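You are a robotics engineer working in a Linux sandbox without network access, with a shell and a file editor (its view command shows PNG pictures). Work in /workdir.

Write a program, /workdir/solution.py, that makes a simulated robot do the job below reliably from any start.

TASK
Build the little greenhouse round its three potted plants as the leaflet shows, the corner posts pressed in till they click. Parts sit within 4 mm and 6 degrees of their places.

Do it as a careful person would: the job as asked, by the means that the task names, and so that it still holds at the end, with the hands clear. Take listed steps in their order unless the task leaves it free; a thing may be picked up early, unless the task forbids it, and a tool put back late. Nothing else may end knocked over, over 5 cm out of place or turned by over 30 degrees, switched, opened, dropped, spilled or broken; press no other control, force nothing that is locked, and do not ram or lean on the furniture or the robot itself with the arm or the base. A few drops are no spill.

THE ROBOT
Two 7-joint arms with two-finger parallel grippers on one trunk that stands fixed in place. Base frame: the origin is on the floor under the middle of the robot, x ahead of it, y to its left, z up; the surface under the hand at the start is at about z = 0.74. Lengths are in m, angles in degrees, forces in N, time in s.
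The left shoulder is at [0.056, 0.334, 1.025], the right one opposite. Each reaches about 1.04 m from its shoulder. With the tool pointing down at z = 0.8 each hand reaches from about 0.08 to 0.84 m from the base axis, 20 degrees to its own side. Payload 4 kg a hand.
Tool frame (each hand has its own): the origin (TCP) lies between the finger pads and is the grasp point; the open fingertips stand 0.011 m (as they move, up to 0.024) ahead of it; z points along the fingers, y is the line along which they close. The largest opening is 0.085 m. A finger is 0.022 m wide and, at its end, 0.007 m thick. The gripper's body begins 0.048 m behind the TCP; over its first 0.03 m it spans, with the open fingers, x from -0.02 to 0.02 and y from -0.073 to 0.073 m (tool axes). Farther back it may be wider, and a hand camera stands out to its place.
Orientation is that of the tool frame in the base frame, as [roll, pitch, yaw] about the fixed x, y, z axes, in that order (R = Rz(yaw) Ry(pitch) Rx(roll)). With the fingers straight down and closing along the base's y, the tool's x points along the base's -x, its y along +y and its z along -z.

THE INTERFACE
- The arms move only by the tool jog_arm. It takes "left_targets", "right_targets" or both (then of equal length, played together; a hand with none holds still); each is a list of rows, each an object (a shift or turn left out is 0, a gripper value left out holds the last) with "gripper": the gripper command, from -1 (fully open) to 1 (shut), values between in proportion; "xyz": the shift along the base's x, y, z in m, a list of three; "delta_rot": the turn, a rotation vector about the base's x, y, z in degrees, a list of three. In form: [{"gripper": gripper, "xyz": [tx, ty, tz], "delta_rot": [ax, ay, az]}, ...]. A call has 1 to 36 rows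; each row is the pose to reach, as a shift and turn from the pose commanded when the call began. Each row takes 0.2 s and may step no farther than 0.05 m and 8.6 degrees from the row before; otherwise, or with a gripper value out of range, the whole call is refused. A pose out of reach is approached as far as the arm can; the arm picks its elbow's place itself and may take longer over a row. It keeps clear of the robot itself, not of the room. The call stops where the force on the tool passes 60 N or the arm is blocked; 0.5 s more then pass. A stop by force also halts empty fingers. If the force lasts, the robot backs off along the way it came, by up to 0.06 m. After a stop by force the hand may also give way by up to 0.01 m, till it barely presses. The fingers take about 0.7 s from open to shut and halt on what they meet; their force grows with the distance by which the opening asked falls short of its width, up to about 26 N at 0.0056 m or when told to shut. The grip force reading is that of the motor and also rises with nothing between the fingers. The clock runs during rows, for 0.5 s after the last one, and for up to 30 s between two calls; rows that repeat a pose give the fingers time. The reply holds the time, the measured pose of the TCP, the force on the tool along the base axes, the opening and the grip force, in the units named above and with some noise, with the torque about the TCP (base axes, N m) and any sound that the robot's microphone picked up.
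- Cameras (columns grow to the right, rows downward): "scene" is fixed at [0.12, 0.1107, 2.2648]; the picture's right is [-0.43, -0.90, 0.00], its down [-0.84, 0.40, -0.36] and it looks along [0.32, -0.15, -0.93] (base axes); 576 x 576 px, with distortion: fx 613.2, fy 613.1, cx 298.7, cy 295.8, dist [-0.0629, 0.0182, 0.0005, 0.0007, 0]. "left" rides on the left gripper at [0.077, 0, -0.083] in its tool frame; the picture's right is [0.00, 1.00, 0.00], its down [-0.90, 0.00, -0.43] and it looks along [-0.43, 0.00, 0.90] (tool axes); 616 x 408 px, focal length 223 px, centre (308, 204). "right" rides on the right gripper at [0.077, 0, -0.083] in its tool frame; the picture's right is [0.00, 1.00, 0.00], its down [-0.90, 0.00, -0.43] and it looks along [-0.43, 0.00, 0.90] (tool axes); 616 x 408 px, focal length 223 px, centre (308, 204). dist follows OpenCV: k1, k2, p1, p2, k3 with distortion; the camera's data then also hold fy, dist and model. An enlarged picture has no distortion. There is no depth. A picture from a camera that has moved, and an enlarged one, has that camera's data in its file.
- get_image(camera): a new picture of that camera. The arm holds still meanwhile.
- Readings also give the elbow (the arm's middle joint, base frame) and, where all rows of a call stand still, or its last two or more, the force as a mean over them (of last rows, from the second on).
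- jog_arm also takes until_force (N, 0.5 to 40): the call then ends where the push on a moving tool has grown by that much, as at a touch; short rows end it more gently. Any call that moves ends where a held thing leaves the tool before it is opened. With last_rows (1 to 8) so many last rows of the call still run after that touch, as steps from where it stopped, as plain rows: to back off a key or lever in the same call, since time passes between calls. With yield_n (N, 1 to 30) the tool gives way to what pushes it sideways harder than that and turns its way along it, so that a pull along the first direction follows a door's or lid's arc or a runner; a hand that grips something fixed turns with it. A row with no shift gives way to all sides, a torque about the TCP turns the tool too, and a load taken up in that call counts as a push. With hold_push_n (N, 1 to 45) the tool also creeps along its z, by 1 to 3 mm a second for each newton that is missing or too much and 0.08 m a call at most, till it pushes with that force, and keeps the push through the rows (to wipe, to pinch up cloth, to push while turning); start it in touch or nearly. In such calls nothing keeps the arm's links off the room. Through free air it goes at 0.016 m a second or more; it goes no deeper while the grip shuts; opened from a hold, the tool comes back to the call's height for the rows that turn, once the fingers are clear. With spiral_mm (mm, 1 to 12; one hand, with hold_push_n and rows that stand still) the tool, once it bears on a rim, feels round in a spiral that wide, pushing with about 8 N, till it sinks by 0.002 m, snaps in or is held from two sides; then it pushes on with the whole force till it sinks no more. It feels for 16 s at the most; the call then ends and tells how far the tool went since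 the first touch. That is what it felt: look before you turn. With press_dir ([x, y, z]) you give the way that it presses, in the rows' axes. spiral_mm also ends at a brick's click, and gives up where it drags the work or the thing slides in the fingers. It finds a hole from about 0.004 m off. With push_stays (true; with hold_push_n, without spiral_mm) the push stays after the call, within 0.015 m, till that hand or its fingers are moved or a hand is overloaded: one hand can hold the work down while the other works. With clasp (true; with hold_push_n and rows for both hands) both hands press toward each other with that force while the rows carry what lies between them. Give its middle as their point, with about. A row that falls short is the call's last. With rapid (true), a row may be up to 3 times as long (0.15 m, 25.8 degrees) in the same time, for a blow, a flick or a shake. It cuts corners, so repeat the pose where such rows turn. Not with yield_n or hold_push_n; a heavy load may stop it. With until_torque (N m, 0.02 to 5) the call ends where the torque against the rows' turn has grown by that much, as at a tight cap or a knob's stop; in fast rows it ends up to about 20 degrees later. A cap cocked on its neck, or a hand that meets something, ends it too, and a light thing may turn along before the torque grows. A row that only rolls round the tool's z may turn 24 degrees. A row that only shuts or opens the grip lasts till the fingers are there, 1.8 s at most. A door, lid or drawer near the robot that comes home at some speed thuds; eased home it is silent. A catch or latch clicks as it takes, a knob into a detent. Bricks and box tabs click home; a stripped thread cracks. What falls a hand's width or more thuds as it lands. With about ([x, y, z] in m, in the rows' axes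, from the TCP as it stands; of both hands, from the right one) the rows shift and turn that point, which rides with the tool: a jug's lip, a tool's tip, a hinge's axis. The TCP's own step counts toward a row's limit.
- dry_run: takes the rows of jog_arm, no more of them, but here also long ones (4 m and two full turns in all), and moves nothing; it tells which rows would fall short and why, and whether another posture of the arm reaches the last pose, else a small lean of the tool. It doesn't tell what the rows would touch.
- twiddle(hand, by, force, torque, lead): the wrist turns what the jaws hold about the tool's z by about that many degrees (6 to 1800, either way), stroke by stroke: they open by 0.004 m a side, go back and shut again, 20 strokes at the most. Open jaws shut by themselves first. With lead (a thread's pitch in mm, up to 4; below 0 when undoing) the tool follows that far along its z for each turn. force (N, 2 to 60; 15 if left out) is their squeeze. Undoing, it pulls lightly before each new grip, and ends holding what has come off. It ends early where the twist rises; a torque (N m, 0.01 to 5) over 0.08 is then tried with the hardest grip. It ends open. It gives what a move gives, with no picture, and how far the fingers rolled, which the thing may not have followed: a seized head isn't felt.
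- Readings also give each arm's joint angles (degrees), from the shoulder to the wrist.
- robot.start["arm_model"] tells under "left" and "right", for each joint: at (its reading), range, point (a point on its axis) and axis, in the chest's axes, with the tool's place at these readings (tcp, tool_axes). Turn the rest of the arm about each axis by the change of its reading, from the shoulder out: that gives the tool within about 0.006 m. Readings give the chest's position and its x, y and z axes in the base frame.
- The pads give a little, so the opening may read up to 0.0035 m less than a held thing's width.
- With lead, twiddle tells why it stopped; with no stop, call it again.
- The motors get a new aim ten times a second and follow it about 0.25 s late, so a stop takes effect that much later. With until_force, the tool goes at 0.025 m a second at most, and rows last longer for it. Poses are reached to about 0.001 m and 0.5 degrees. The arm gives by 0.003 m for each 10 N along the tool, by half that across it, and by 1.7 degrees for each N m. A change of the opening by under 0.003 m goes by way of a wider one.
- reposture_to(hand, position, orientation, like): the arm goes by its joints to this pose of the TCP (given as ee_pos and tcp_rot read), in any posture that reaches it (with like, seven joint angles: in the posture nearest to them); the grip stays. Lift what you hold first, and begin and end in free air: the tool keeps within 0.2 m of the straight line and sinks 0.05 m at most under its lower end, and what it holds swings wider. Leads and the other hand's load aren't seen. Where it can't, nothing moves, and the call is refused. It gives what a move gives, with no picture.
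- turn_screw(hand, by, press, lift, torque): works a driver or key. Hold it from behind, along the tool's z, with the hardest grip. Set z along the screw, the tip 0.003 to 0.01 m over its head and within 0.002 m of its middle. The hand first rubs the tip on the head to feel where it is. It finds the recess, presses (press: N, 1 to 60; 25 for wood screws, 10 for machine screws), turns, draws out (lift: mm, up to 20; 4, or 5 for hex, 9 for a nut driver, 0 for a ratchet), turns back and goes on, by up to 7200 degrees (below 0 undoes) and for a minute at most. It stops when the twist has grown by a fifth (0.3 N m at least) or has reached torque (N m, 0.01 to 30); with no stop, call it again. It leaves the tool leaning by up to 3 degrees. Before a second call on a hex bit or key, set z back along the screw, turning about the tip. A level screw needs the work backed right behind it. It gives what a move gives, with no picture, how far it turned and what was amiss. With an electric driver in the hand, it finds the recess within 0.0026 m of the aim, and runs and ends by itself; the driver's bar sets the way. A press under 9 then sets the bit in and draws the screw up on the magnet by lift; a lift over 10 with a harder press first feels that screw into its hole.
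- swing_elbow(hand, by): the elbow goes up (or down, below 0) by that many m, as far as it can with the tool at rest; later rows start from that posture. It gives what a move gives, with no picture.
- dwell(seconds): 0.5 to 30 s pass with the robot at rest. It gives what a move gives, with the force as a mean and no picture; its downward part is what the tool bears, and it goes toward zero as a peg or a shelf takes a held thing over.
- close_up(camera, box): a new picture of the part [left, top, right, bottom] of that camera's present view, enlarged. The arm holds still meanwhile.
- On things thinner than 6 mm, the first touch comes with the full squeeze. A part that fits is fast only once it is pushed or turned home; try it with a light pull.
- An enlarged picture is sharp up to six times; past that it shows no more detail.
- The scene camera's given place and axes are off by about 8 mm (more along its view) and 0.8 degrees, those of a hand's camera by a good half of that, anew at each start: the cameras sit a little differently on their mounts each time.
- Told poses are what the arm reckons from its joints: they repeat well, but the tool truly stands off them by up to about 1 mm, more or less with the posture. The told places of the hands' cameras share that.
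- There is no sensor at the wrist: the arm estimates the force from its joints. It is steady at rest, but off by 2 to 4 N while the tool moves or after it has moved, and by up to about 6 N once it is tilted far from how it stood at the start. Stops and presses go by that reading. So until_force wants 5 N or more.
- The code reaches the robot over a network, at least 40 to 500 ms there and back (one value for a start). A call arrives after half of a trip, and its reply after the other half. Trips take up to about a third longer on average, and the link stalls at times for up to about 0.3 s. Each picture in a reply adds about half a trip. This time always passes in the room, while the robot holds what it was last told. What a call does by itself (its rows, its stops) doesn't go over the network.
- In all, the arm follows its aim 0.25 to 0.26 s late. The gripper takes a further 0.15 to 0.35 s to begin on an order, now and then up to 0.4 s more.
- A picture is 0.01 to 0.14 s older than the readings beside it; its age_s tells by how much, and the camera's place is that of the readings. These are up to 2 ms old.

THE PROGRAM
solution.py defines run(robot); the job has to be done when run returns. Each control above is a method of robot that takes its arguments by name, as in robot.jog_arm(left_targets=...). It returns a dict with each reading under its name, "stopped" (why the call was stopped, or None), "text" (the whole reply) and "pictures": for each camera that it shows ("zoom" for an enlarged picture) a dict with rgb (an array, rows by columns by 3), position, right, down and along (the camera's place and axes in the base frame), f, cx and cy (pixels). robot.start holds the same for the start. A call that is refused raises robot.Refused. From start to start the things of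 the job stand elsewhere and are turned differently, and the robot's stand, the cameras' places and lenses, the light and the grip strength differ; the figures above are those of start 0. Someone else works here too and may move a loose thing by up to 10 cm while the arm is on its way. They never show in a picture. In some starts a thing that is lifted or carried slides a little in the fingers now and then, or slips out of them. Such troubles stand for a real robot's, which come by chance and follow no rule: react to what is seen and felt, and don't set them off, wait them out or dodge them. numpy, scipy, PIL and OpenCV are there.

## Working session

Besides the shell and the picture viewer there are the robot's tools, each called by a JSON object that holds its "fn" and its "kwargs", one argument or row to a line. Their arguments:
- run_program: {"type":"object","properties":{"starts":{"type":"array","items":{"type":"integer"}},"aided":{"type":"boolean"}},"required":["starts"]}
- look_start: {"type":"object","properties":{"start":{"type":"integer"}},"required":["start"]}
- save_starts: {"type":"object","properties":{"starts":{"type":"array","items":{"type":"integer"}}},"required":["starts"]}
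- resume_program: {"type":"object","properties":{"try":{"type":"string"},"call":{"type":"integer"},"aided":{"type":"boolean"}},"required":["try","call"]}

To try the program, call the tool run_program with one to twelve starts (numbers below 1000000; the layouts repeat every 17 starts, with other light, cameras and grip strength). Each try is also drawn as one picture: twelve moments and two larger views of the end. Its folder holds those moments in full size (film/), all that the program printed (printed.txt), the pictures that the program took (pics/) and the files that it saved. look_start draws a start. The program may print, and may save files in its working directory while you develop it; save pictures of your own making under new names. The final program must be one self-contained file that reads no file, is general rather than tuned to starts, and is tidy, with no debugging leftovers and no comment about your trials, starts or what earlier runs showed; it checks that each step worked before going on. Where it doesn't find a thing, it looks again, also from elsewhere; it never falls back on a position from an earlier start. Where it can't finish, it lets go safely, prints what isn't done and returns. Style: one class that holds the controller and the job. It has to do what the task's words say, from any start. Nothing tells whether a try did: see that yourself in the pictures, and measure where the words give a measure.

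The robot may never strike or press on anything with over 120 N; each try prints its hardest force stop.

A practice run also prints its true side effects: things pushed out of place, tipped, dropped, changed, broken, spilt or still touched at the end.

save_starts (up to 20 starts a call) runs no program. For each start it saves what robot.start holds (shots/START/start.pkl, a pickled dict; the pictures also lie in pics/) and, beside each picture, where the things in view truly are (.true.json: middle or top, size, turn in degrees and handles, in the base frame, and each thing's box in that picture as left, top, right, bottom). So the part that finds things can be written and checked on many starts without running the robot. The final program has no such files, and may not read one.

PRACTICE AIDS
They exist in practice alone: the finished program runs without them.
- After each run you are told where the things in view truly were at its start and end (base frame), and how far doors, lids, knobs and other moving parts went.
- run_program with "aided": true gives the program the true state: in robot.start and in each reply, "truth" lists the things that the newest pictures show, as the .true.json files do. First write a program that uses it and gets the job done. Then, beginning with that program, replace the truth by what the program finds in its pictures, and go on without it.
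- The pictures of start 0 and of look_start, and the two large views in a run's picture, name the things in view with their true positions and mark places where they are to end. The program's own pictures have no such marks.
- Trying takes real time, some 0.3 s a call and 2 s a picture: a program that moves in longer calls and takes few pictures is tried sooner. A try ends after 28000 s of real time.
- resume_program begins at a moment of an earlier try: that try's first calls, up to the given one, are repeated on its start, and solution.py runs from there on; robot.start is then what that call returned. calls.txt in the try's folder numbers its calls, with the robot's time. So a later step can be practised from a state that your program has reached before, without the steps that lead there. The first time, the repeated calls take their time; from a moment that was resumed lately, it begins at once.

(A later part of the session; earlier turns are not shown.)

```bash
cd /workdir && ls runs | tail -20 && grep -h "PANES\|DROP" runs/014*/dev.txt | cut -c1-220; wc -l src/*.py
```

```text
012_start46
012_start47
013_start42
013_start43
013_start51
013_start52
013_start53
013_start55
013_start61
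013_start62
013_start63
013_start64
013_start66
013_start67
014_start68
014_start69
014_start70
014_start71
014_start73
014_start81
DROP at row 6
PANES [('l', [0.672, 0.286, 0.795], -90.0, 1), ('l', [0.722, 0.286, 0.795], -90.0, 1), ('s', [0.577, 0.313, 0.774], -88.0, 88), ('s', [0.623, 0.216, 0.795], -90.0, 1)]
DROP at row 10
PANES [('l', [0.672, 0.286, 0.795], -90.0, 1), ('l', [0.722, 0.286, 0.795], -90.0, 1), ('s', [0.577, 0.313, 0.774], -88.0, 88), ('s', [0.747, -0.025, 0.764], 126.0, 99)]
DROP at row 13
PANES [('l', [0.731, -0.015, 0.815], -90.0, 0), ('l', [0.724, 0.286, 0.795], -90.0, 0), ('s', [0.577, 0.313, 0.774], -88.0, 88), ('s', [0.748, -0.025, 0.764], 126.0, 99)]
DROP at row 6
PANES [('l', [0.731, -0.015, 0.815], -90.0, 0), ('l', [0.671, 0.161, 0.775], -87.0, 77), ('s', [0.577, 0.313, 0.774], -88.0, 88), ('s', [0.748, -0.025, 0.764], 126.0, 99)]
DROP at row 3
PANES [('l', [0.629, 0.28, 0.795], -90.0, 1), ('l', [0.679, 0.28, 0.795], -90.0, 1), ('s', [0.652, 0.58, 0.741], 5.0, 90), ('s', [0.579, 0.21, 0.795], -90.0, 1)]
DROP at row 10
PANES [('l', [0.629, 0.28, 0.795], -90.0, 1), ('l', [0.679, 0.28, 0.795], -90.0, 1), ('s', [0.652, 0.58, 0.741], 5.0, 90), ('s', [0.65, 0.1, 0.811], -148.0, 90)]
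DROP at row 4
PANES [('l', [0.666, 0.272, 0.793], -90.0, 19), ('l', [0.682, 0.28, 0.795], -90.0, 3), ('s', [0.652, 0.58, 0.741], 5.0, 90), ('s', [0.65, 0.1, 0.811], -148.0, 90)]
PANES [('l', [0.673, 0.271, 0.795], -90.0, 11), ('l', [0.682, 0.28, 0.795], -90.0, 3), ('s', [0.652, 0.58, 0.741], 5.0, 90), ('s', [0.65, 0.1, 0.811], -148.0, 90)]
DROP at row 4
PANES [('l', [0.576, 0.294, 0.795], -93.0, 1), ('l', [0.626, 0.292, 0.795], -93.0, 1), ('s', [0.53, 0.367, 0.795], -93.0, 1), ('s', [0.525, 0.221, 0.795], -93.0, 2)]
DROP at row 8
PANES [('l', [0.579, 0.294, 0.795], -93.0, 3), ('l', [0.626, 0.292, 0.795], -93.0, 1), ('s', [0.526, 0.445, 0.76], 161.0, 113), ('s', [0.525, 0.221, 0.795], -93.0, 3)]
DROP at row 2
PANES [('l', [0.554, 0.295, 0.807], -90.0, 39), ('l', [0.629, 0.292, 0.795], -93.0, 2), ('s', [0.527, 0.445, 0.76], 162.0, 113), ('s', [0.523, 0.221, 0.795], -93.0, 3)]
DROP at row 5
PANES [('l', [0.554, 0.295, 0.807], -90.0, 39), ('l', [0.682, 0.272, 0.768], -98.0, 96), ('s', [0.527, 0.446, 0.759], 162.0, 113), ('s', [0.523, 0.221, 0.795], -93.0, 3)]
DROP at row 5
PANES [('l', [0.629, 0.38, 0.795], -90.0, 1), ('l', [0.679, 0.38, 0.795], -90.0, 1), ('s', [0.518, 0.514, 0.758], -160.0, 111), ('s', [0.579, 0.31, 0.795], -90.0, 1)]
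DROP at row 6
PANES [('l', [0.632, 0.38, 0.795], -90.0, 3), ('l', [0.679, 0.38, 0.795], -90.0, 1), ('s', [0.518, 0.515, 0.757], -160.0, 110), ('s', [0.581, 0.424, 0.772], 88.0, 90)]
DROP at row 8
PANES [('l', [0.628, 0.38, 0.795], -90.0, 3), ('l', [0.639, 0.21, 0.791], -116.0, 49), ('s', [0.518, 0.515, 0.757], -160.0, 110), ('s', [0.58, 0.424, 0.772], 90.0, 90)]
DROP at row 4
PANES [('l', [0.631, 0.364, 0.807], -93.0, 7), ('l', [0.638, 0.21, 0.79], -115.0, 51), ('s', [0.516, 0.522, 0.753], -159.0, 101), ('s', [0.583, 0.403, 0.771], 106.0, 90)]
DROP at row 10
PANES [('l', [0.579, 0.38, 0.795], -90.0, 1), ('l', [0.629, 0.38, 0.795], -90.0, 1), ('s', [0.529, 0.45, 0.795], -90.0, 1), ('s', [0.46, 0.311, 0.764], 168.0, 91)]
DROP at row 2
PANES [('l', [0.579, 0.38, 0.795], -90.0, 1), ('l', [0.629, 0.38, 0.795], -90.0, 1), ('s', [0.531, 0.451, 0.795], -90.0, 0), ('s', [0.46, 0.311, 0.764], 168.0, 91)]
DROP at row 2
PANES [('l', [0.579, 0.38, 0.795], -90.0, 1), ('l', [0.681, 0.377, 0.768], -90.0, 96), ('s', [0.53, 0.451, 0.795], -90.0, 0), ('s', [0.46, 0.311, 0.764], 168.0, 91)]
DROP at row 2
PANES [('l', [0.582, 0.378, 0.795], -90.0, 3), ('l', [0.681, 0.377, 0.768], -90.0, 96), ('s', [0.53, 0.451, 0.795], -90.0, 0), ('s', [0.46, 0.311, 0.764], 168.0, 91)]
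PANES [('l', [0.579, 0.33, 0.795], -90.0, 1), ('l', [0.629, 0.33, 0.795], -90.0, 1), ('s', [0.529, 0.4, 0.795], -90.0, 1), ('s', [0.529, 0.26, 0.795], -90.0, 1)]
DROP at row 6
PANES [('l', [0.581, 0.33, 0.795], -90.0, 2), ('l', [0.629, 0.33, 0.795], -90.0, 1), ('s', [0.518, 0.333, 0.796], 1.0, 33), ('s', [0.53, 0.258, 0.795], -89.0, 0)]
DROP at row 3
PANES [('l', [0.579, 0.332, 0.795], -90.0, 3), ('l', [0.632, 0.33, 0.795], -90.0, 2), ('s', [0.517, 0.314, 0.773], 0.0, 73), ('s', [0.59, 0.2, 0.774], -80.0, 90)]
DROP at row 2
PANES [('l', [0.579, 0.332, 0.795], -90.0, 3), ('l', [0.692, 0.338, 0.766], -92.0, 90), ('s', [0.517, 0.314, 0.773], 0.0, 73), ('s', [0.589, 0.2, 0.774], -79.0, 90)]
DROP at row 13
PANES [('l', [0.579, 0.342, 0.795], -90.0, 3), ('l', [0.691, 0.338, 0.766], -92.0, 90), ('s', [0.517, 0.314, 0.773], 0.0, 73), ('s', [0.597, 0.201, 0.76], -90.0, 90)]
  211 src/a_geometry.py
  124 src/b_shapes.py
  253 src/c_vision.py
  105 src/d_arms.py
  697 src/e_job.py
 1390 total
```

```bash
cd /workdir && cat src/e_job.py
```

```text
# ---------------------------------------------------------------- the job

OTHER = {"left": "right", "right": "left"}
SIDE = {"left": 1, "right": -1}
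NEAREST_WALL = -0.48               # the y of the wall on the right is taken to be this till it is seen
STATIONS = [("left", 0.44, 0.15, 28), ("left", 0.44, 0.44, 28), ("left", 0.62, 0.32, 15),    # the camera's x and y, the lean
            ("right", 0.62, -0.42, 15), ("right", 0.62, -0.06, 15), ("right", 0.47, -0.28, 20)]
DETOURS = [(0, 0), (0.04, 0.07), (0.02, -0.05)]    # shifts of the stations, to look from elsewhere
WOOD, SLATE = np.array([135.0, 116.0, 83.0]), np.array([121.0, 124.0, 129.0])
HOVER = shift(z=-0.1)              # from a grip to where the hand begins its approach
ASIDE = 0.03                       # how far beside that it first looks at the part
SLIDE = 0.02                       # how far a part may slide down in the fingers unnoticed
HOPELESS = 40                      # the cost from which a way of doing something is not tried
DETOUR_COST = 12                   # the cost of laying a part down on its way
PATIENCE = 6                       # how many setbacks one seat may have


class Setback(Exception):
    """A step did not work out; the message says how."""


class Greenhouse:
    def __init__(self, robot):
        self.robot = robot
        self.reading = robot.start
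        self.shapes = make_shapes()
        self.table = 0.74
        self.seats = leaflet()
        self.parts = []
        self.base = None
        self.surveys = 0
        self.sounds = ""
        self.attempts = []
        self.hands = {}
        for name in ("left", "right"):
            picture, tool = robot.start["pictures"][name], self.tool(name)
            axes = Rotation.from_matrix(np.c_[picture["right"], picture["down"], picture["along"]]).as_matrix()
            height, width = picture["rgb"].shape[:2]
            self.hands[name] = Record(arm=make_arm(robot.start, name), goal=tool, gap=0.085, load=None, watching=False,
                                      mount=inverse(tool) @ pose(picture["position"], axes), gain=np.ones(3),
                                      focal=picture["f"], centre=np.array([picture["cx"], picture["cy"]]),
                                      size=np.array([width, height]))
        self.set_wall(NEAREST_WALL)

    def set_wall(self, wall):
        """Tells the arms where the wall is, where they park, and where the other one then is."""
        self.wall = wall
        for hand, spot in (("left", (0.33, 0.6, 1.08)), ("right", (0.42, wall + 0.2, 1.08))):
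            state = self.hands[hand]
            state.arm.wall, state.parked = wall, upright_tool(spot)
            self.hands[OTHER[hand]].arm.other = links(*elbow_up(state.arm, state.parked)[1:], state.parked)

    # ------------------------------------------------------------ moving

    def tool(self, hand):
        angles = self.reading[hand + "_tcp_rot"]
        return pose(self.reading[hand + "_ee_pos"], Rotation.from_euler("xyz", angles, degrees=True).as_matrix())

    def joints(self, hand):
        return np.radians(self.reading[hand + "_joint angles"])

    def gap(self, hand):
        return self.reading[hand + "_finger_gap"]

    def jog(self, hand, rows, gap=None, **options):
        """Plays poses as rows, with the fingers going to the gap. Says whether the call was stopped."""
        state = self.hands[hand]
        state.gap = state.gap if gap is None else gap
        while rows:
            far = [np.linalg.norm(offset(state.goal, row)[3:]) > 160 * DEG for row in rows[:36]]
            count = far.index(True) if True in far else len(far)
            targets = [{"xyz": (row - state.goal)[:3, 3].tolist(), "gripper": float(1 - 2 * state.gap / 0.085),
                        "delta_rot": (rotvec(row[:3, :3] @ state.goal[:3, :3].T) / DEG).tolist()} for row in rows[:count]]
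            self.reading = self.robot.jog_arm(**{hand + "_targets": targets}, **options)
            self.sounds += "".join(line for line in self.reading["text"].splitlines() if line.startswith("heard"))
            state.goal, rows = rows[count - 1], rows[count:]
            if self.reading["stopped"] or "out of reach" in self.reading["text"]:
                state.goal = self.tool(hand)
                return True
        return False

    def move(self, hand, *targets, gap=None, stride=0.045, **options):
        """Goes through poses in straight lines, pausing at each corner."""
        rows, start = [], self.hands[hand].goal
        for target in targets:
            rows += rows[-1:] + path(start, target, stride)
            start = target
        return self.jog(hand, rows, gap, **options)

    def feel(self, hand, target, stride):
        """Goes toward a pose till the tool meets something, and says whether it did.

        The force is only an estimate, so a stop counts when it comes again at the same place.
        """
        for _ in range(4):
            before = self.tool(hand)
            if not self.move(hand, target, stride=stride, until_force=8):
                return False
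            if close(before, self.tool(hand), 2.5 * MM, 2):
                break
        return True

    def hand_points(self, hand):
        """Points on the gripper and its load, in the tool frame."""
        state = self.hands[hand]
        points = gripper_model(round(max(self.gap(hand), state.gap), 3)).skin
        if state.load:
            points = np.vstack([points, carry(state.hold, self.shapes[state.load.kind].corners)])
        return points

    def skyline(self, start, end, without=None):
        """The height of the tallest thing near the way between two places."""
        way = np.linspace(start[:2, 3], end[:2, 3], 12)
        tops = [self.table + (0.08 if len(self.parts) > len(self.seats) else 0.14)]
        for part in self.parts:
            corners = carry(part.pose, self.shapes[part.kind].corners)
            if part is not without and np.linalg.norm(corners[:, None, :2] - way, axis=2).min() < 0.14:
                tops.append(corners[:, 2].max())
        return max(tops)

    def rehearse(self, hand, rows):
        """How the arm would follow these rows.

        Tells whether its elbow stays up and off the wall, whether it also ends at ease, and how near
        it comes to the other arm.
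        """
        other = OTHER[hand]
        tool, points, _ = forward(self.hands[other].arm, self.joints(other))
        there, joints, safe, room = links(points[3], points[5], tool), self.joints(hand), True, np.inf
        for row in rows:
            joints, points, miss = follow(self.hands[hand].arm, joints, row)
            safe &= miss < 2 * MM and points[3, 1] > self.wall + 0.1 and points[3, 2] > 1.08 and abs(joints[6]) < 170 * DEG
            room = min(room, apart(links(points[3], points[5], row), there))
        easy = safe and swivel(points) < 40 and 12 * DEG < joints[5] < 112 * DEG and abs(joints[6]) < 160 * DEG
        return Record(safe=safe, easy=easy, room=room)

    def make_room(self, hand, rows):
        """Parks the other arm if these rows would come near it."""
        other = self.hands[OTHER[hand]]
        if self.rehearse(hand, rows).room < (0.18 if other.watching else 0.25) and not other.load:
            if not close(other.goal, other.parked, 0.01, 5):
                self.travel(OTHER[hand], other.parked)

    def travel(self, hand, target, gap=None, then=None):
        """Goes to a pose through free air, over everything on the way, with the other arm well clear.

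        The arm arrives in a posture from which it can go on to the pose then.
        """
        state = self.hands[hand]
        start, points, state.watching = state.goal, self.hand_points(hand), False
        roll = state.arm.way * self.joints(hand)[6] / DEG
        hang = max(-(points @ row[2, :3]).min() for row in [start] + path(start, target, 1.0, roll))
        hang += SLIDE if state.load else 0
        height = self.skyline(start, target, state.load) + 0.02 + hang
        up, over = (shift(z=max(0, height - place[2, 3])) @ place for place in (start, target))
        rising = path(start, up, 0.04) if up[2, 3] > start[2, 3] + MM else []
        sinking = [over] + path(over, target, 0.04) if over[2, 3] > target[2, 3] + MM else []
        rows = rising + rising[-1:] + path(up, over, 0.048, roll) + sinking
        later = [] if then is None else path(target, then, 0.04)
        if not self.rehearse(hand, rows + later).easy:
            sideways = SIDE[hand] * np.clip(SIDE[hand] * (start + target)[1, 3] / 2, 0.12, 0.33)
            between = upright_tool((0.5, max(sideways, self.wall + 0.22), 0), swing_and_yaw(target)[1], 5)
            between[2, 3] = max(self.skyline(between, target, state.load) + 0.02 + hang, height) + 0.07
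            there = rising + rising[-1:] + path(up, between, 0.048, roll)
            onward = path(between, over, 0.048) + sinking
            rows = there + onward
            if not self.rehearse(hand, rows + later).easy:
                self.go(hand, there if self.rehearse(hand, there).safe else rising, target)
                self.reposture(hand, between)
                rows = onward
        self.go(hand, rows, target, gap, later)

    def go(self, hand, rows, target, gap=None, later=()):
        if target is not self.hands[hand].parked and rows:
            self.make_room(hand, [*rows, *later])
        if self.jog(hand, rows, gap):
            raise Setback("it slipped out of the fingers" if self.hands[hand].load and not self.holding(hand)
                          else f"the {hand} arm was stopped on its way")

    def reposture(self, hand, target):
        """Goes to a pose by the joints, so that the elbow comes straight up."""
        state = self.hands[hand]
        with suppress(self.robot.Refused):
            self.reading = self.robot.reposture_to(
                hand=hand, position=target[:3, 3].tolist(), like=elbow_up(state.arm, target)[0].tolist(),
                orientation=Rotation.from_matrix(target[:3, :3]).as_euler("xyz", degrees=True).tolist())
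        state.goal = self.tool(hand)
        if not close(state.goal, target, 0.005, 2):
            raise Setback(f"the {hand} arm could not change its posture")

    # ------------------------------------------------------------ looking

    def look(self, hand, points, margin=0.015, lenience=0.45):
        """An enlarged picture from a hand's camera that shows these points.

        lenience is how much an edge counts in it that has not the part's colour, as in shade or glare.
        """
        state = self.hands[hand]
        self.jog(hand, [state.goal])    # lets the arm settle
        tool = state.goal = self.tool(hand)
        view = Record(hand=hand, tool=tool, camera=tool @ state.mount, focal=state.focal, centre=state.centre, lenience=lenience,
                      gap=self.gap(hand), gripper=(bulk(gripper_solids(self.gap(hand))[:7]), tool))
        rim = np.concatenate([points + margin * way for way in np.vstack([np.eye(3), -np.eye(3)])])
        pixels = np.clip(project(view, rim), 0, state.size)
        low, high = pixels.min(axis=0), pixels.max(axis=0)
        half = state.size / 2 * np.clip(((high - low) / state.size).max(), 1 / 6, 1)
        middle = np.clip((low + high) / 2, half, state.size - half)
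        box = np.rint(np.r_[middle - half, middle + half]).astype(int).tolist()
        picture = self.robot.close_up(camera=hand, box=box)["pictures"]["zoom"]
        view.focal, view.centre, view.rgb = picture["f"], np.array([picture["cx"], picture["cy"]]), picture["rgb"]
        return self.develop(view)

    def develop(self, view):
        """Brings a picture up to date with its camera's calibration and white balance."""
        state = self.hands[view.hand]
        view.camera = view.tool @ state.mount
        view.image = cv2.GaussianBlur((view.rgb * state.gain).astype(np.float32), (0, 0), 0.7)
        view.clear = np.ones(view.rgb.shape[:2], np.uint8)
        for corners in gripper_solids(view.gap)[:7]:
            outline = project(view, carry(view.tool, np.array(corners) * MM))
            cv2.fillConvexPoly(view.clear, cv2.convexHull(outline.astype(np.int32)), 0)
        return view

    def look_at(self, hand, part, margin=0.015):
        return self.look(hand, carry(part.pose, self.shapes[part.kind].corners), margin)

    def view_from(self, hand, point, yaw, lean, away):
        """Brings the camera to face a point, with the hand turned about so, as far as the arm allows."""
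        options = []
        for turned, leaned in product(range(-120, 121, 15), range(0, 51, 5)):
            tool = upright_tool((0, 0, 0), turned, leaned)
            tool = pose(point - carry(tool @ self.hands[hand].mount, (0, 0, away))) @ tool
            options.append((3 * strain(self.hands[hand].arm, tool) + ((turned - yaw) / 20) ** 2
                            + ((leaned - lean) / 8) ** 2, tool))
        self.travel(hand, min(options, key=lambda option: option[0])[1], gap=0.085)

    def watch(self, hand):
        """Brings a free hand to where its camera sees the greenhouse from the side."""
        if not self.hands[hand].watching:
            spot = (0.42, self.base.pose[1, 3] + 0.31 * SIDE[hand], self.table + 0.29)
            self.travel(hand, upright_tool(spot, 110 * SIDE[hand], -35), gap=0.085)
            self.hands[hand].watching = True

    def find_wall(self):
        """Finds where the wooden table ends at the wall."""
        self.travel("right", upright_tool((0.55, NEAREST_WALL + 0.22, self.table + 0.32), 0, 25), gap=0.085)
        ys = np.arange(-0.72, -0.38, 0.005)
        points = np.array(block(np.linspace(0.6, 0.85, 20), ys, [self.table]))
        view = self.look("right", points)
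        colours = sample(view.image, project(view, points).reshape(-1, len(ys), 2))
        warmth = np.percentile((colours[..., 0] - colours[..., 2]) / (colours.sum(axis=-1) + 12), 75, axis=0)
        self.set_wall(ys[np.argmax(warmth > (warmth.min() + warmth.max()) / 2)])

    def overviews(self):
        """Pictures of the whole table, each time from other places than the last."""
        dx, dy = DETOURS[self.surveys % len(DETOURS)]
        self.surveys += 1
        views = []
        for hand, x, y, lean in STATIONS:
            y, tool = max(y + dy, self.wall + 0.19), upright_tool((0, 0, 0), 0, lean)
            self.travel(hand, pose((x + dx, y, self.table + 0.42) - (tool @ self.hands[hand].mount)[:3, 3]) @ tool, gap=0.085)
            for near, far, top in ((0.31, 0.62, 0), (0.57, 0.81, 0.11)):
                views.append(self.look(hand, np.array([(near, y, self.table), (far, y, self.table + top)]), 0, 0))
        return views

    def balance(self, views, points, reference):
        """Sets each camera's white balance so that the median colour at these points becomes the reference."""
        for hand, state in self.hands.items():
            colours = [sample(view.rgb, pixels[None])[0][in_picture(view, pixels)]
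                       for view in views if view.hand == hand for pixels in [project(view, points)]]
< truncated lines 271-427 >
...ilt(tool @ DOWN), swing_and_yaw(tool)[1]
            options.append((cost + (lean / 45) ** 2 + (lean / 55) ** 6 + (yaw / 150) ** 2, twin))
        for cost, twin in sorted(options, key=lambda option: option[0]):
            if cost < best[0]:
                cost += self.crowding(place @ twin @ grasp, gap * MM, part, place @ twin)
                best = min(best, (cost, twin), key=lambda option: option[0])
        return best

    def transfer(self, part, start, end, limit):
        """The easiest way, under a limit of cost, to bring a part from one pose to another; else None."""
        best, (take_gap, leave_gap) = None, KINDS[part.kind].grip[2:]
        for (cost, grasp), hand in product(sorted(grasps(part.kind), key=lambda option: option[0]), self.hands):
            failures = sum(tried.hand == hand and close(tried.grasp, grasp, 0.05, 10) for tried in self.attempts)
            cost += 5 * max(0, failures - 1)
            take, from_twin = self.easiest(hand, grasp, take_gap, part, start, limit - cost)
            if from_twin is not None:
                leave, twin = self.easiest(hand, grasp, leave_gap, part, end, limit - cost - take)
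                if twin is not None:
                    limit = cost + take + leave
                    best = Record(cost=limit, part=part, hand=hand, grasp=grasp, start=start @ from_twin, end=end @ twin)
        return best

    def stages(self, part):
        """Poses on the free table before the base in which a part can be laid down as it lies now."""
        shape = self.shapes[part.kind]
        for side, yaw in product((0, 0.05, -0.05, 0.1, -0.1), range(0, 360, 45)):
            turned = turn("z", yaw) @ pose(rotation=part.pose[:3, :3])
            corners = carry(turned, shape.corners)
            middle = (corners.min(axis=0) + corners.max(axis=0)) / 2
            place = self.base.pose[:3, 3] + (-0.15, side, 0) - middle
            place[2] = self.table - corners[:, 2].min()
            points = carry(pose(place) @ turned, np.vstack([shape.points, shape.corners]))
            inside = (np.abs(carry(inverse(self.base.pose), points)[:, :2] - (0, -0.15)) < (0.155, 0.07)).all()
            if inside and all(distance(body, carry(inverse(there), points)).min() > 0.015 for body, there in self.bodies(part)):
                yield pose(place) @ turned

    def loose(self, seat):
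        return [part for part in self.parts if part.kind == seat.kind and part.plant == seat.plant and not part.placed]

    def plan(self, seat):
        """The next transfer toward filling a seat: straight there, or first to where the part is handier."""
        loose = self.loose(seat)
        if not loose:
            raise Setback("it was not found")
        best, limit, site = None, HOPELESS, self.seat_pose(seat)
        for part in loose:
            direct = self.transfer(part, part.pose, site, limit)
            if direct:
                best, limit, direct.final = direct, direct.cost, True
        for part in [] if seat.kind in WALL_PANES else loose:    # these don't stand by themselves
            for stage in self.stages(part) if limit > DETOUR_COST else []:
                second = self.transfer(part, stage, site, min(limit - DETOUR_COST, DETOUR_COST - 1))
                first = second and self.transfer(part, part.pose, stage, limit - DETOUR_COST - second.cost)
                if first:
                    best, limit, first.final = first, DETOUR_COST + first.cost + second.cost, False
        if not best:
            raise Setback("no hand can take it to its place")
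        return best

    # ------------------------------------------------------------ taking and placing

    def measure(self, part, views, sigma, yaws=(0,)):
        """Brings a part's pose up to date from close pictures."""
        fits = [self.fit(part, part.pose @ turn("z", yaw), views, sigma) for yaw in yaws]
        fit = max(fits, key=lambda fit: fit.quality)
        if fit.quality < 0.35:
            raise Setback("it is not where it was expected")
        part.pose = fit.pose

    def examine(self, part):
        """Settles from close by on which of its sides a part lies."""
        hand = "left" if part.pose[1, 3] > self.base.pose[1, 3] - 0.1 else "right"
        middle, views = pose(self.shapes[part.kind].corners.mean(axis=0)), []
        spot = (part.pose @ middle)[:3, 3]
        for yaw, lean in ((-60 * SIDE[hand], 45), (0, 10)):
            self.view_from(hand, spot, yaw, lean, 0.22)
            views.append(self.look_at(hand, part, 0.03))
        guesses = [pose(spot) @ turn("z", heading(part.pose) + yaw) @ turned @ inverse(middle)
                   for turned, _, _ in KINDS[part.kind].rests for yaw in (0, 180)]
        fit = max((self.fit(part, guess, views, spread(4, 4, 4, 2, 2, 2)) for guess in guesses), key=lambda fit: fit.agreement)
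        if fit.quality < 0.5:
            raise Setback("it is not where it was expected")
        part.pose = fit.pose

    def beside(self, hand, tool):
        """A pose a little to one side of this one, the easier for the arm."""
        return min((tool @ shift(y=way * ASIDE) for way in (1, -1)), key=lambda side: strain(self.hands[hand].arm, side))

    def take(self, hand, part, grasp):
        """Finds a loose part from close by, grips it and lifts it."""
        state, (_, width, gap, _) = self.hands[hand], KINDS[part.kind].grip
        self.travel(hand, self.beside(hand, part.pose @ grasp @ HOVER), gap * MM, then=part.pose @ grasp)
        first = self.look_at(hand, part, 0.025)
        self.measure(part, [first], own_axes(part.pose, spread(4, 4, 3, 1.5, 1.5, 8 if part.kind == "post" else 3)),
                     (0, -30, 30) if part.kind == "post" else (0,))
        self.move(hand, part.pose @ grasp @ HOVER, part.pose @ grasp @ shift(z=-0.065))
        if self.feel(hand, part.pose @ grasp, 0.005):
            if not close(state.goal, part.pose @ grasp, 4 * MM, 3):
                raise Setback("the fingers met something on their way to it")
            grasp = inverse(part.pose) @ shift(z=MM) @ state.goal
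        second, sigma = self.look_at(hand, part), spread(1.5, 1.5, 1.5, 1, 1, 2)
        seen_first = part.pose
        self.measure(part, [second], sigma)
        if close(seen_first, part.pose, 2.5 * MM, 5):
            with suppress(Setback):
                self.measure(part, [first, second], sigma)
        self.move(hand, part.pose @ grasp, stride=0.005)
        self.jog(hand, [state.goal], gap=0)
        state.load, state.origin = part, part.pose
        state.hold = centred(inverse(self.tool(hand)) @ part.pose, part.kind)
        if not (self.holding(hand) and -4.5 < self.gap(hand) / MM - width < 2.5):
            raise Setback("the fingers did not close on it")
        if self.move(hand, shift(z=0.03) @ state.goal, stride=0.006):
            raise Setback("it could not be lifted")

    def measure_hold(self, views):
        """Finds how the part lies in the fingers, in which it may have slid or turned."""
        state, part = self.hands[views[0].hand], self.hands[views[0].hand].load
        if not self.holding(views[0].hand):
            raise Setback("it slipped out of the fingers")
        pivot = shift(z=KINDS[part.kind].grip[0] * MM)
        shape, guess = merge([(self.shapes[part.kind], inverse(pivot))]), part.pose @ pivot
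        play, swing = KINDS[part.kind].play
        sigma = np.hypot(own_axes(state.hold, spread(play, 0.4, play, 0.4, swing, 0.4)),
                         own_axes(guess, spread(0, 0, 2.5, *((1.5, 1.5, 3) if part.kind == "roof pane" else (0, 0, 0)))))
        fits = [fit_pose(shape, shift(z=-slide * MM) @ guess, views, sigma, [views[0].gripper, *self.bodies(part)])
                for slide in (0, 5, 10, 15, 20, 25, -6)]
        fit = max(fits, key=lambda fit: fit.agreement * (1.2 if fit is fits[0] else 1))
        if fit.quality < 0.35:
            raise Setback("it has shifted in the fingers")
        part.pose = fit.pose @ inverse(pivot)
        state.hold = inverse(views[0].tool) @ part.pose

    def aim(self, hand, seat, place):
        """Looks at the part in the hand and at its seat. Gives the tool's pose that brings them together."""
        state, part = self.hands[hand], self.hands[hand].load
        support, corners = next(other for other in self.parts if other.kind == seat.on), self.shapes[part.kind].corners
        both = np.vstack([carry(state.goal @ state.hold, corners), carry(place, corners)])
        views = [self.look(name, both, 0.03) for name in (hand, OTHER[hand])[:1 + (part.kind in EDGE_ON)]]
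        part.pose = views[0].tool @ state.hold
        fixed = [support] + [other for other in self.parts if other.placed and other.kind == "post" and seat.on == "base"]
        site = merge([(self.shapes[other.kind], inverse(support.pose) @ other.pose) for other in fixed])
        seen = []
        for view, sigma in zip(views, (spread(1, 1, 0.7, 0.15, 0.15, 0.3), spread(2, 2, 2, 0.15, 0.15, 0.3))):
            fit = fit_pose(site, support.pose, [view], sigma, [views[0].gripper, *self.bodies(*fixed)])
            seen.append(fit.pose if fit.quality > 0.3 else support.pose)
            view.camera = seen[0] @ inverse(seen[-1]) @ view.camera    # so that both cameras agree on the seat
        self.measure_hold(views)
        return seen[0] @ inverse(support.pose) @ place @ inverse(state.hold)

    def press(self, hand, home, kind):
        """Lowers the part in the hand into its seat. Says whether it went home."""
        self.sounds, entry = "", KINDS[kind].entry
        for force in (8, 16, 26) if kind == "post" else (8, 13):
            self.move(hand, shift(z=-(force + 4) * MM) @ home, stride=0.0025, until_force=force)
            short = (self.tool(hand) - home)[2, 3] / MM
            done = "snap" in self.sounds if kind == "post" else short < 3.5
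            if done or (force > 8 and short > 0.65 * entry):
                break
        return done

    def relieve(self, hand):
        """Takes the downward push off the tool."""
        goal = self.hands[hand].goal
        if (self.tool(hand) - goal)[2, 3] > 0.5 * MM:
            self.move(hand, shift(z=(self.tool(hand) - goal)[2, 3]) @ goal)

    def put(self, hand, seat, place):
        """Carries the part in the hand to its seat and sets it in."""
        state, above = self.hands[hand], shift(z=(KINDS[seat.kind].entry + 8) * MM)
        home = place @ inverse(state.hold)
        self.travel(hand, shift(z=SLIDE) @ above @ home, then=home)
        if seat.kind in EDGE_ON:
            self.watch(OTHER[hand])
        for _ in range(3):
            for _ in range(3):
                home, before = self.aim(hand, seat, place), state.goal
                self.move(hand, above @ home)
                if close(before, state.goal, 1.5 * MM, 1):
                    break
            if self.press(hand, home, seat.kind):
                return self.relieve(hand)
            place = shift(*(self.tool(hand) - home)[:2, 3]) @ place    # a chamfer pushes it toward its seat
            self.move(hand, above @ home, stride=0.01)
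        raise Setback("it did not go into its seat")

    def set_down(self, hand, place):
        """Lowers the part in the hand at a place till it rests, and lets go."""
        part, there = self.hands[hand].load, place @ inverse(self.hands[hand].hold)
        self.travel(hand, shift(z=0.02 + SLIDE) @ there, then=there)
        self.feel(hand, shift(z=-0.015) @ there, 0.0025)
        self.relieve(hand)
        self.release(hand)
        part.pose = place

    def release(self, hand):
        """Opens the fingers and takes them up and away."""
        state, part = self.hands[hand], self.hands[hand].load
        self.jog(hand, [state.goal] * 2, gap=KINDS[part.kind].grip[3] * MM)
        part.pose, state.load = self.tool(hand) @ state.hold, None
        self.move(hand, shift(z=0.06) @ state.goal, stride=0.012)

    def inspect(self, hand, part, place):
        """Checks that a part which has been let go sits in its place."""
        self.move(hand, self.beside(hand, self.hands[hand].goal @ shift(z=-0.03)))
        part.pose = place
        self.measure(part, [self.look_at(hand, part)], spread(2, 2, 2, 2, 2, 2))
        middle = self.shapes[part.kind].corners.mean(axis=0)
        if not close(place @ pose(middle), part.pose @ pose(middle), 4 * MM, 5):
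            raise Setback("it does not sit right")

    # ------------------------------------------------------------ the job

    def advance(self, seat):
        """Makes the next transfer toward filling a seat."""
        for part in self.loose(seat) if seat.kind == "cap" else []:    # from afar its sides look alike
            self.examine(part)
        plan = self.plan(seat)
        self.attempts.append(plan)
        hand, part = plan.hand, plan.part
        part.pose = plan.start
        self.take(hand, part, plan.grasp)
        if not plan.final:
            return self.set_down(hand, plan.end)
        self.put(hand, seat, plan.end)
        self.release(hand)
        if part.kind != "post":    # a post has clicked
            self.inspect(hand, part, plan.end)
        part.pose, part.placed, seat.part, self.attempts = plan.end, True, part, []

    def holding(self, hand):
        part = self.hands[hand].load
        return part is not None and self.gap(hand) > 0.4 * KINDS[part.kind].grip[1] * MM

    def recover(self):
        """After a setback: puts back what a hand still holds and brings both hands up, empty."""
        for hand, state in self.hands.items():
            if self.holding(hand):
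                with suppress(Setback):
                    self.set_down(hand, state.origin)
            if state.load:
                self.release(hand)
            if state.goal[2, 3] < self.table + 0.2:
                self.move(hand, state.goal @ shift(z=-0.07), stride=0.012)

    def build(self):
        """Fills the seats in the leaflet's order, looking over the table anew after each setback."""
        surveyed = False
        for seat in self.seats:
            setbacks = 0
            while not seat.part and setbacks < PATIENCE:
                try:
                    if not surveyed:
                        self.survey()
                        surveyed = True
                    self.advance(seat)
                except (Setback, self.robot.Refused) as setback:
                    print(f"{seat.name}: {setback}")
                    setbacks, surveyed = setbacks + 1, False
                    self.recover()
            if not seat.part:
                break
        for hand, state in self.hands.items():
            with suppress(Setback):
                self.travel(hand, state.parked)
        undone = [seat.name for seat in self.seats if not seat.part]
        print("Not done: " + ", ".join(undone) if undone else "The greenhouse is built.")


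def run(robot):
    Greenhouse(robot).build()
```

```bash
cd /workdir && sed -n 265,432p src/e_job.py
```

```text
    def balance(self, views, points, reference):
        """Sets each camera's white balance so that the median colour at these points becomes the reference."""
        for hand, state in self.hands.items():
            colours = [sample(view.rgb, pixels[None])[0][in_picture(view, pixels)]
                       for view in views if view.hand == hand for pixels in [project(view, points)]]
            state.gain = reference / np.maximum(np.median(np.vstack(colours), axis=0), 1)
        for view in views:
            self.develop(view)

    def calibrate(self):
        """Solves for both cameras' mounts and the base's pose from pictures of the base."""
        views, names, shape = [], list(self.hands), self.shapes["base"]
        for hand, inward in (("right", 1), ("left", -1)):
            for yaw, lean in ((90 * inward, 45), (45 * inward, 5), (0, 25), (-60 * inward, 30)):
                self.view_from(hand, self.base.pose[:3, 3], yaw, lean, 0.25)
                views.append(self.look_at(hand, self.base, 0.025))
        self.balance(views, carry(self.base.pose, np.array(block(range(-80, 81, 10), (-45, 45), [0])) * MM), SLATE)
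        sightings = []
        for view in views:
            fit = fit_pose(shape, self.base.pose, [view], spread(7, 7, 10, 0.6, 0.6, 1.5))
            if fit.quality > 0.5:
                found = fit.matches[0]
                good = (found.weight > 0.1) & (np.abs(found.offset) < 1.2)
                sightings.append((view, found.points[good], project(view, carry(fit.pose, found.points[good]))))
        if any(sum(view.hand == name for view, _, _ in sightings) < 3 for name in names):
            raise Setback("the cameras could not be calibrated on the base")
        sigma = np.r_[np.tile(spread(8, 8, 12, 1, 1, 1), 2), spread(20, 20, 10, 0.05, 0.05, 5)]

        def misses(steps):
            steps = steps.reshape(3, 6)
            parts = [steps.ravel() / sigma]
            for view, points, pixels in sightings:
                camera = view.tool @ nudge(self.hands[view.hand].mount, steps[names.index(view.hand)])
                trial = Record(camera=camera, focal=view.focal, centre=view.centre)
                parts.append((project(trial, carry(nudge(self.base.pose, steps[2]), points)) - pixels).ravel()
                             * 3 / np.sqrt(len(points)))
            return np.concatenate(parts)
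        steps = least_squares(misses, np.zeros(18), x_scale=sigma).x.reshape(3, 6)
        for name, step in zip(names, steps):
            self.hands[name].mount = nudge(self.hands[name].mount, step)
        self.base.pose = nudge(self.base.pose, steps[2])
        self.table = self.base.pose[2, 3] - 0.022

    # ------------------------------------------------------------ finding

    def bodies(self, *without):
        return [(self.shapes[part.kind].body, part.pose) for part in self.parts
                if not any(part is other for other in without)]

    def fit(self, part, guess, views, sigma):
        """Fits a part's model near a guess; a pot's turn about its own axis cannot be seen and is kept."""
        sigma = sigma * (1, 1, 1, 1, 1, 0.01 if part.kind == "pot" else 1)
        shape = self.shapes[part.kind]
        showing = [view for view in views if in_picture(view, project(view, carry(guess, shape.corners))).mean() > 0.2]
        return fit_pose(shape, guess, showing or views, sigma, self.bodies(part))

    def candidates(self, kind, views, count, hints=()):
        """Fits of a kind's model wherever its colour suggests one, and at the hints; the best first."""
        shape, fits = self.shapes[kind], []
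        maps = colour_maps(views, shape.colour[0])
        rests = [(shift(z=self.table + height * MM - carry(turned, shape.corners)[:, 2].min()) @ turned, yaws)
                 for turned, height, yaws in KINDS[kind].rests]
        for guess in [*propose(shape, rests, maps, count + 4), *hints]:
            sigma = own_axes(guess, spread(4, 4, 4, 2, 2, 10 if kind in ("pot", "post") else 3))
            sigma[0] = max(sigma[0], np.ptp(shape.corners[:, 0]) / 25)
            fit = self.fit(Record(kind=kind), guess, views, sigma)
            inside, outside = (colour_at(maps, carry(fit.pose, points)) for points in probes(shape, guess))
            if self.base and fit.pose[0, 3] > self.base.pose[0, 3] + 0.18:    # likely a drawing on the leaflet
                fit.quality *= 0.5
            if inside - outside > 0.12:
                fits.append((fit.quality ** 3 * (inside - outside), fit))
        return [fit for _, fit in sorted(fits, key=lambda entry: -entry[0])]

    def seek(self, kind, views, count, least, hints=()):
        """Finds up to so many further parts of a kind that fit at least so well."""
        shape = self.shapes[kind]
        for fit in self.candidates(kind, views, count, hints):
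            points = carry(fit.pose, shape.points)
            overlap = any((distance(body, carry(inverse(place), points)) < -0.5 * MM).mean() > 0.05
                          for body, place in self.bodies())
            twin = any(np.linalg.norm((points - carry(part.pose, shape.points)).mean(axis=0)) < 0.03
                       for part in self.parts if part.kind == kind)
            if count and fit.quality > least and not overlap and not twin:
                self.parts.append(Record(kind=kind, pose=fit.pose, placed=False, plant=None))
                count -= 1

    def find_base(self):
        """Finds the base and calibrates the cameras on it. Gives the pictures of the table."""
        self.parts, self.base = [], None
        self.find_wall()
        views = self.overviews()
        self.balance(views, np.array(block(np.linspace(0.45, 0.8, 20), np.linspace(-0.5, 0.5, 50), [self.table])), WOOD)
        self.seek("base", views, 1, 0.3)
        if not self.parts:
            raise Setback("the base was not found")
        self.base = self.parts[0]
        self.base.pose = pose(self.base.pose[:3, 3]) @ turn("z", heading(self.base.pose) % 180 - 180)
        self.calibrate()
        self.base.placed = True
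        return views

    def survey(self):
        """Finds all parts that are still loose."""
        views = self.overviews() if self.base and self.base.placed else self.find_base()
        last_seen, self.parts = self.parts, [part for part in self.parts if part.placed]
        for view in views:
            self.develop(view)
        for least, kind in product((0.62, 0.45, 0.3), KINDS):
            missing = sum(seat.kind == kind for seat in self.seats) - sum(part.kind == kind for part in self.parts)
            if missing > 0:
                self.seek(kind, views, missing, least, [p.pose for p in last_seen if p.kind == kind and not p.placed])
            for view, part in product(views, self.parts):
                if part.kind == kind != "base":
                    cover(view, self.shapes[kind], part.pose)
        self.name_plants([self.develop(view) for view in views])

    def name_plants(self, views):
        """Tells the loose pots apart by the colour of their plants."""
        pots = [part for part in self.parts if part.kind == "pot" and not part.placed]
        names = [seat.plant for seat in self.seats if seat.plant and not seat.part]
        crown = np.array(lathe([(3, 56), (6, 55), (9, 53), (11, 52)], count=12)) * MM
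        for pot in pots:
            pixels = [project(view, carry(pot.pose, crown)) for view in views]
            colours = np.vstack([sample(view.image, at[None])[0][in_picture(view, at) & (sample(view.clear, at[None])[0] > 0)]
                                 for view, at in zip(views, pixels)])
            pot.shade = colours.sum(axis=0) / max(colours.sum(), 1)
        order = min(permutations(names, len(pots)),
                    key=lambda order: sum(np.sum((pot.shade - PLANTS[name]) ** 2) for pot, name in zip(pots, order)))
        for pot, name in zip(pots, order):
            pot.plant = name

    # ------------------------------------------------------------ planning

    def seat_pose(self, seat):
        return next(part.pose for part in self.parts if part.kind == seat.on) @ seat.place

    def crowding(self, tool, gap, part, place):
        """How near the open gripper comes to anything with the part at this place: 0 when well clear."""
        model, lacks = gripper_model(gap), []
        points = carry(tool, model.skin)
        fingers = model.skin[:, 2] > -0.02
        floor = carry(place, self.shapes[part.kind].corners)[:, 2].min()
        lacks += [floor + 2 * MM - points[fingers, 2].min(), self.wall + 0.015 - points[:, 1].min(),
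                  0.4 * (self.table + 0.025 - points[~fingers, 2].min()),    # the boards and their pegs
                  0.2 * ((points @ (1, 0, -0.3)).max() + 0.3 * self.table - self.base.pose[0, 3] - 0.17)]    # the leaflet
        for other in self.parts:
            shape, there, margin = self.shapes[other.kind], *((place, 1.5 * MM) if other is part else (other.pose, 6 * MM))
            outline = np.vstack([shape.points, shape.corners])
            for back in (0, 0.04):
                between = inverse(there) @ tool @ shift(z=-back)
                lacks.append(margin - min(clearance(shape.body, shape.corners, carry(between, model.skin)),
                                          clearance(model.body, model.skin, carry(inverse(between), outline))))
        return (max(0, *lacks) / (1.2 * MM)) ** 2

    def easiest(self, hand, grasp, gap, part, place, limit):
        """Of the turns that leave a part the same, the one in which it is handled best there; with its cost."""
        count, arm, best = KINDS[part.kind].turns, self.hands[hand].arm, (limit, None)
        options = []
        for twin in (turn("z", 360 * k / count) for k in range(count)):
            tool = place @ twin @ grasp
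            cost = max(strain(arm, there) for there in (tool, tool @ HOVER, shift(z=0.13) @ tool))
            lean, yaw = tilt(tool @ DOWN), swing_and_yaw(tool)[1]
            options.append((cost + (lean / 45) ** 2 + (lean / 55) ** 6 + (yaw / 150) ** 2, twin))
        for cost, twin in sorted(options, key=lambda option: option[0]):
            if cost < best[0]:
                cost += self.crowding(place @ twin @ grasp, gap * MM, part, place @ twin)
                best = min(best, (cost, twin), key=lambda option: option[0])
```

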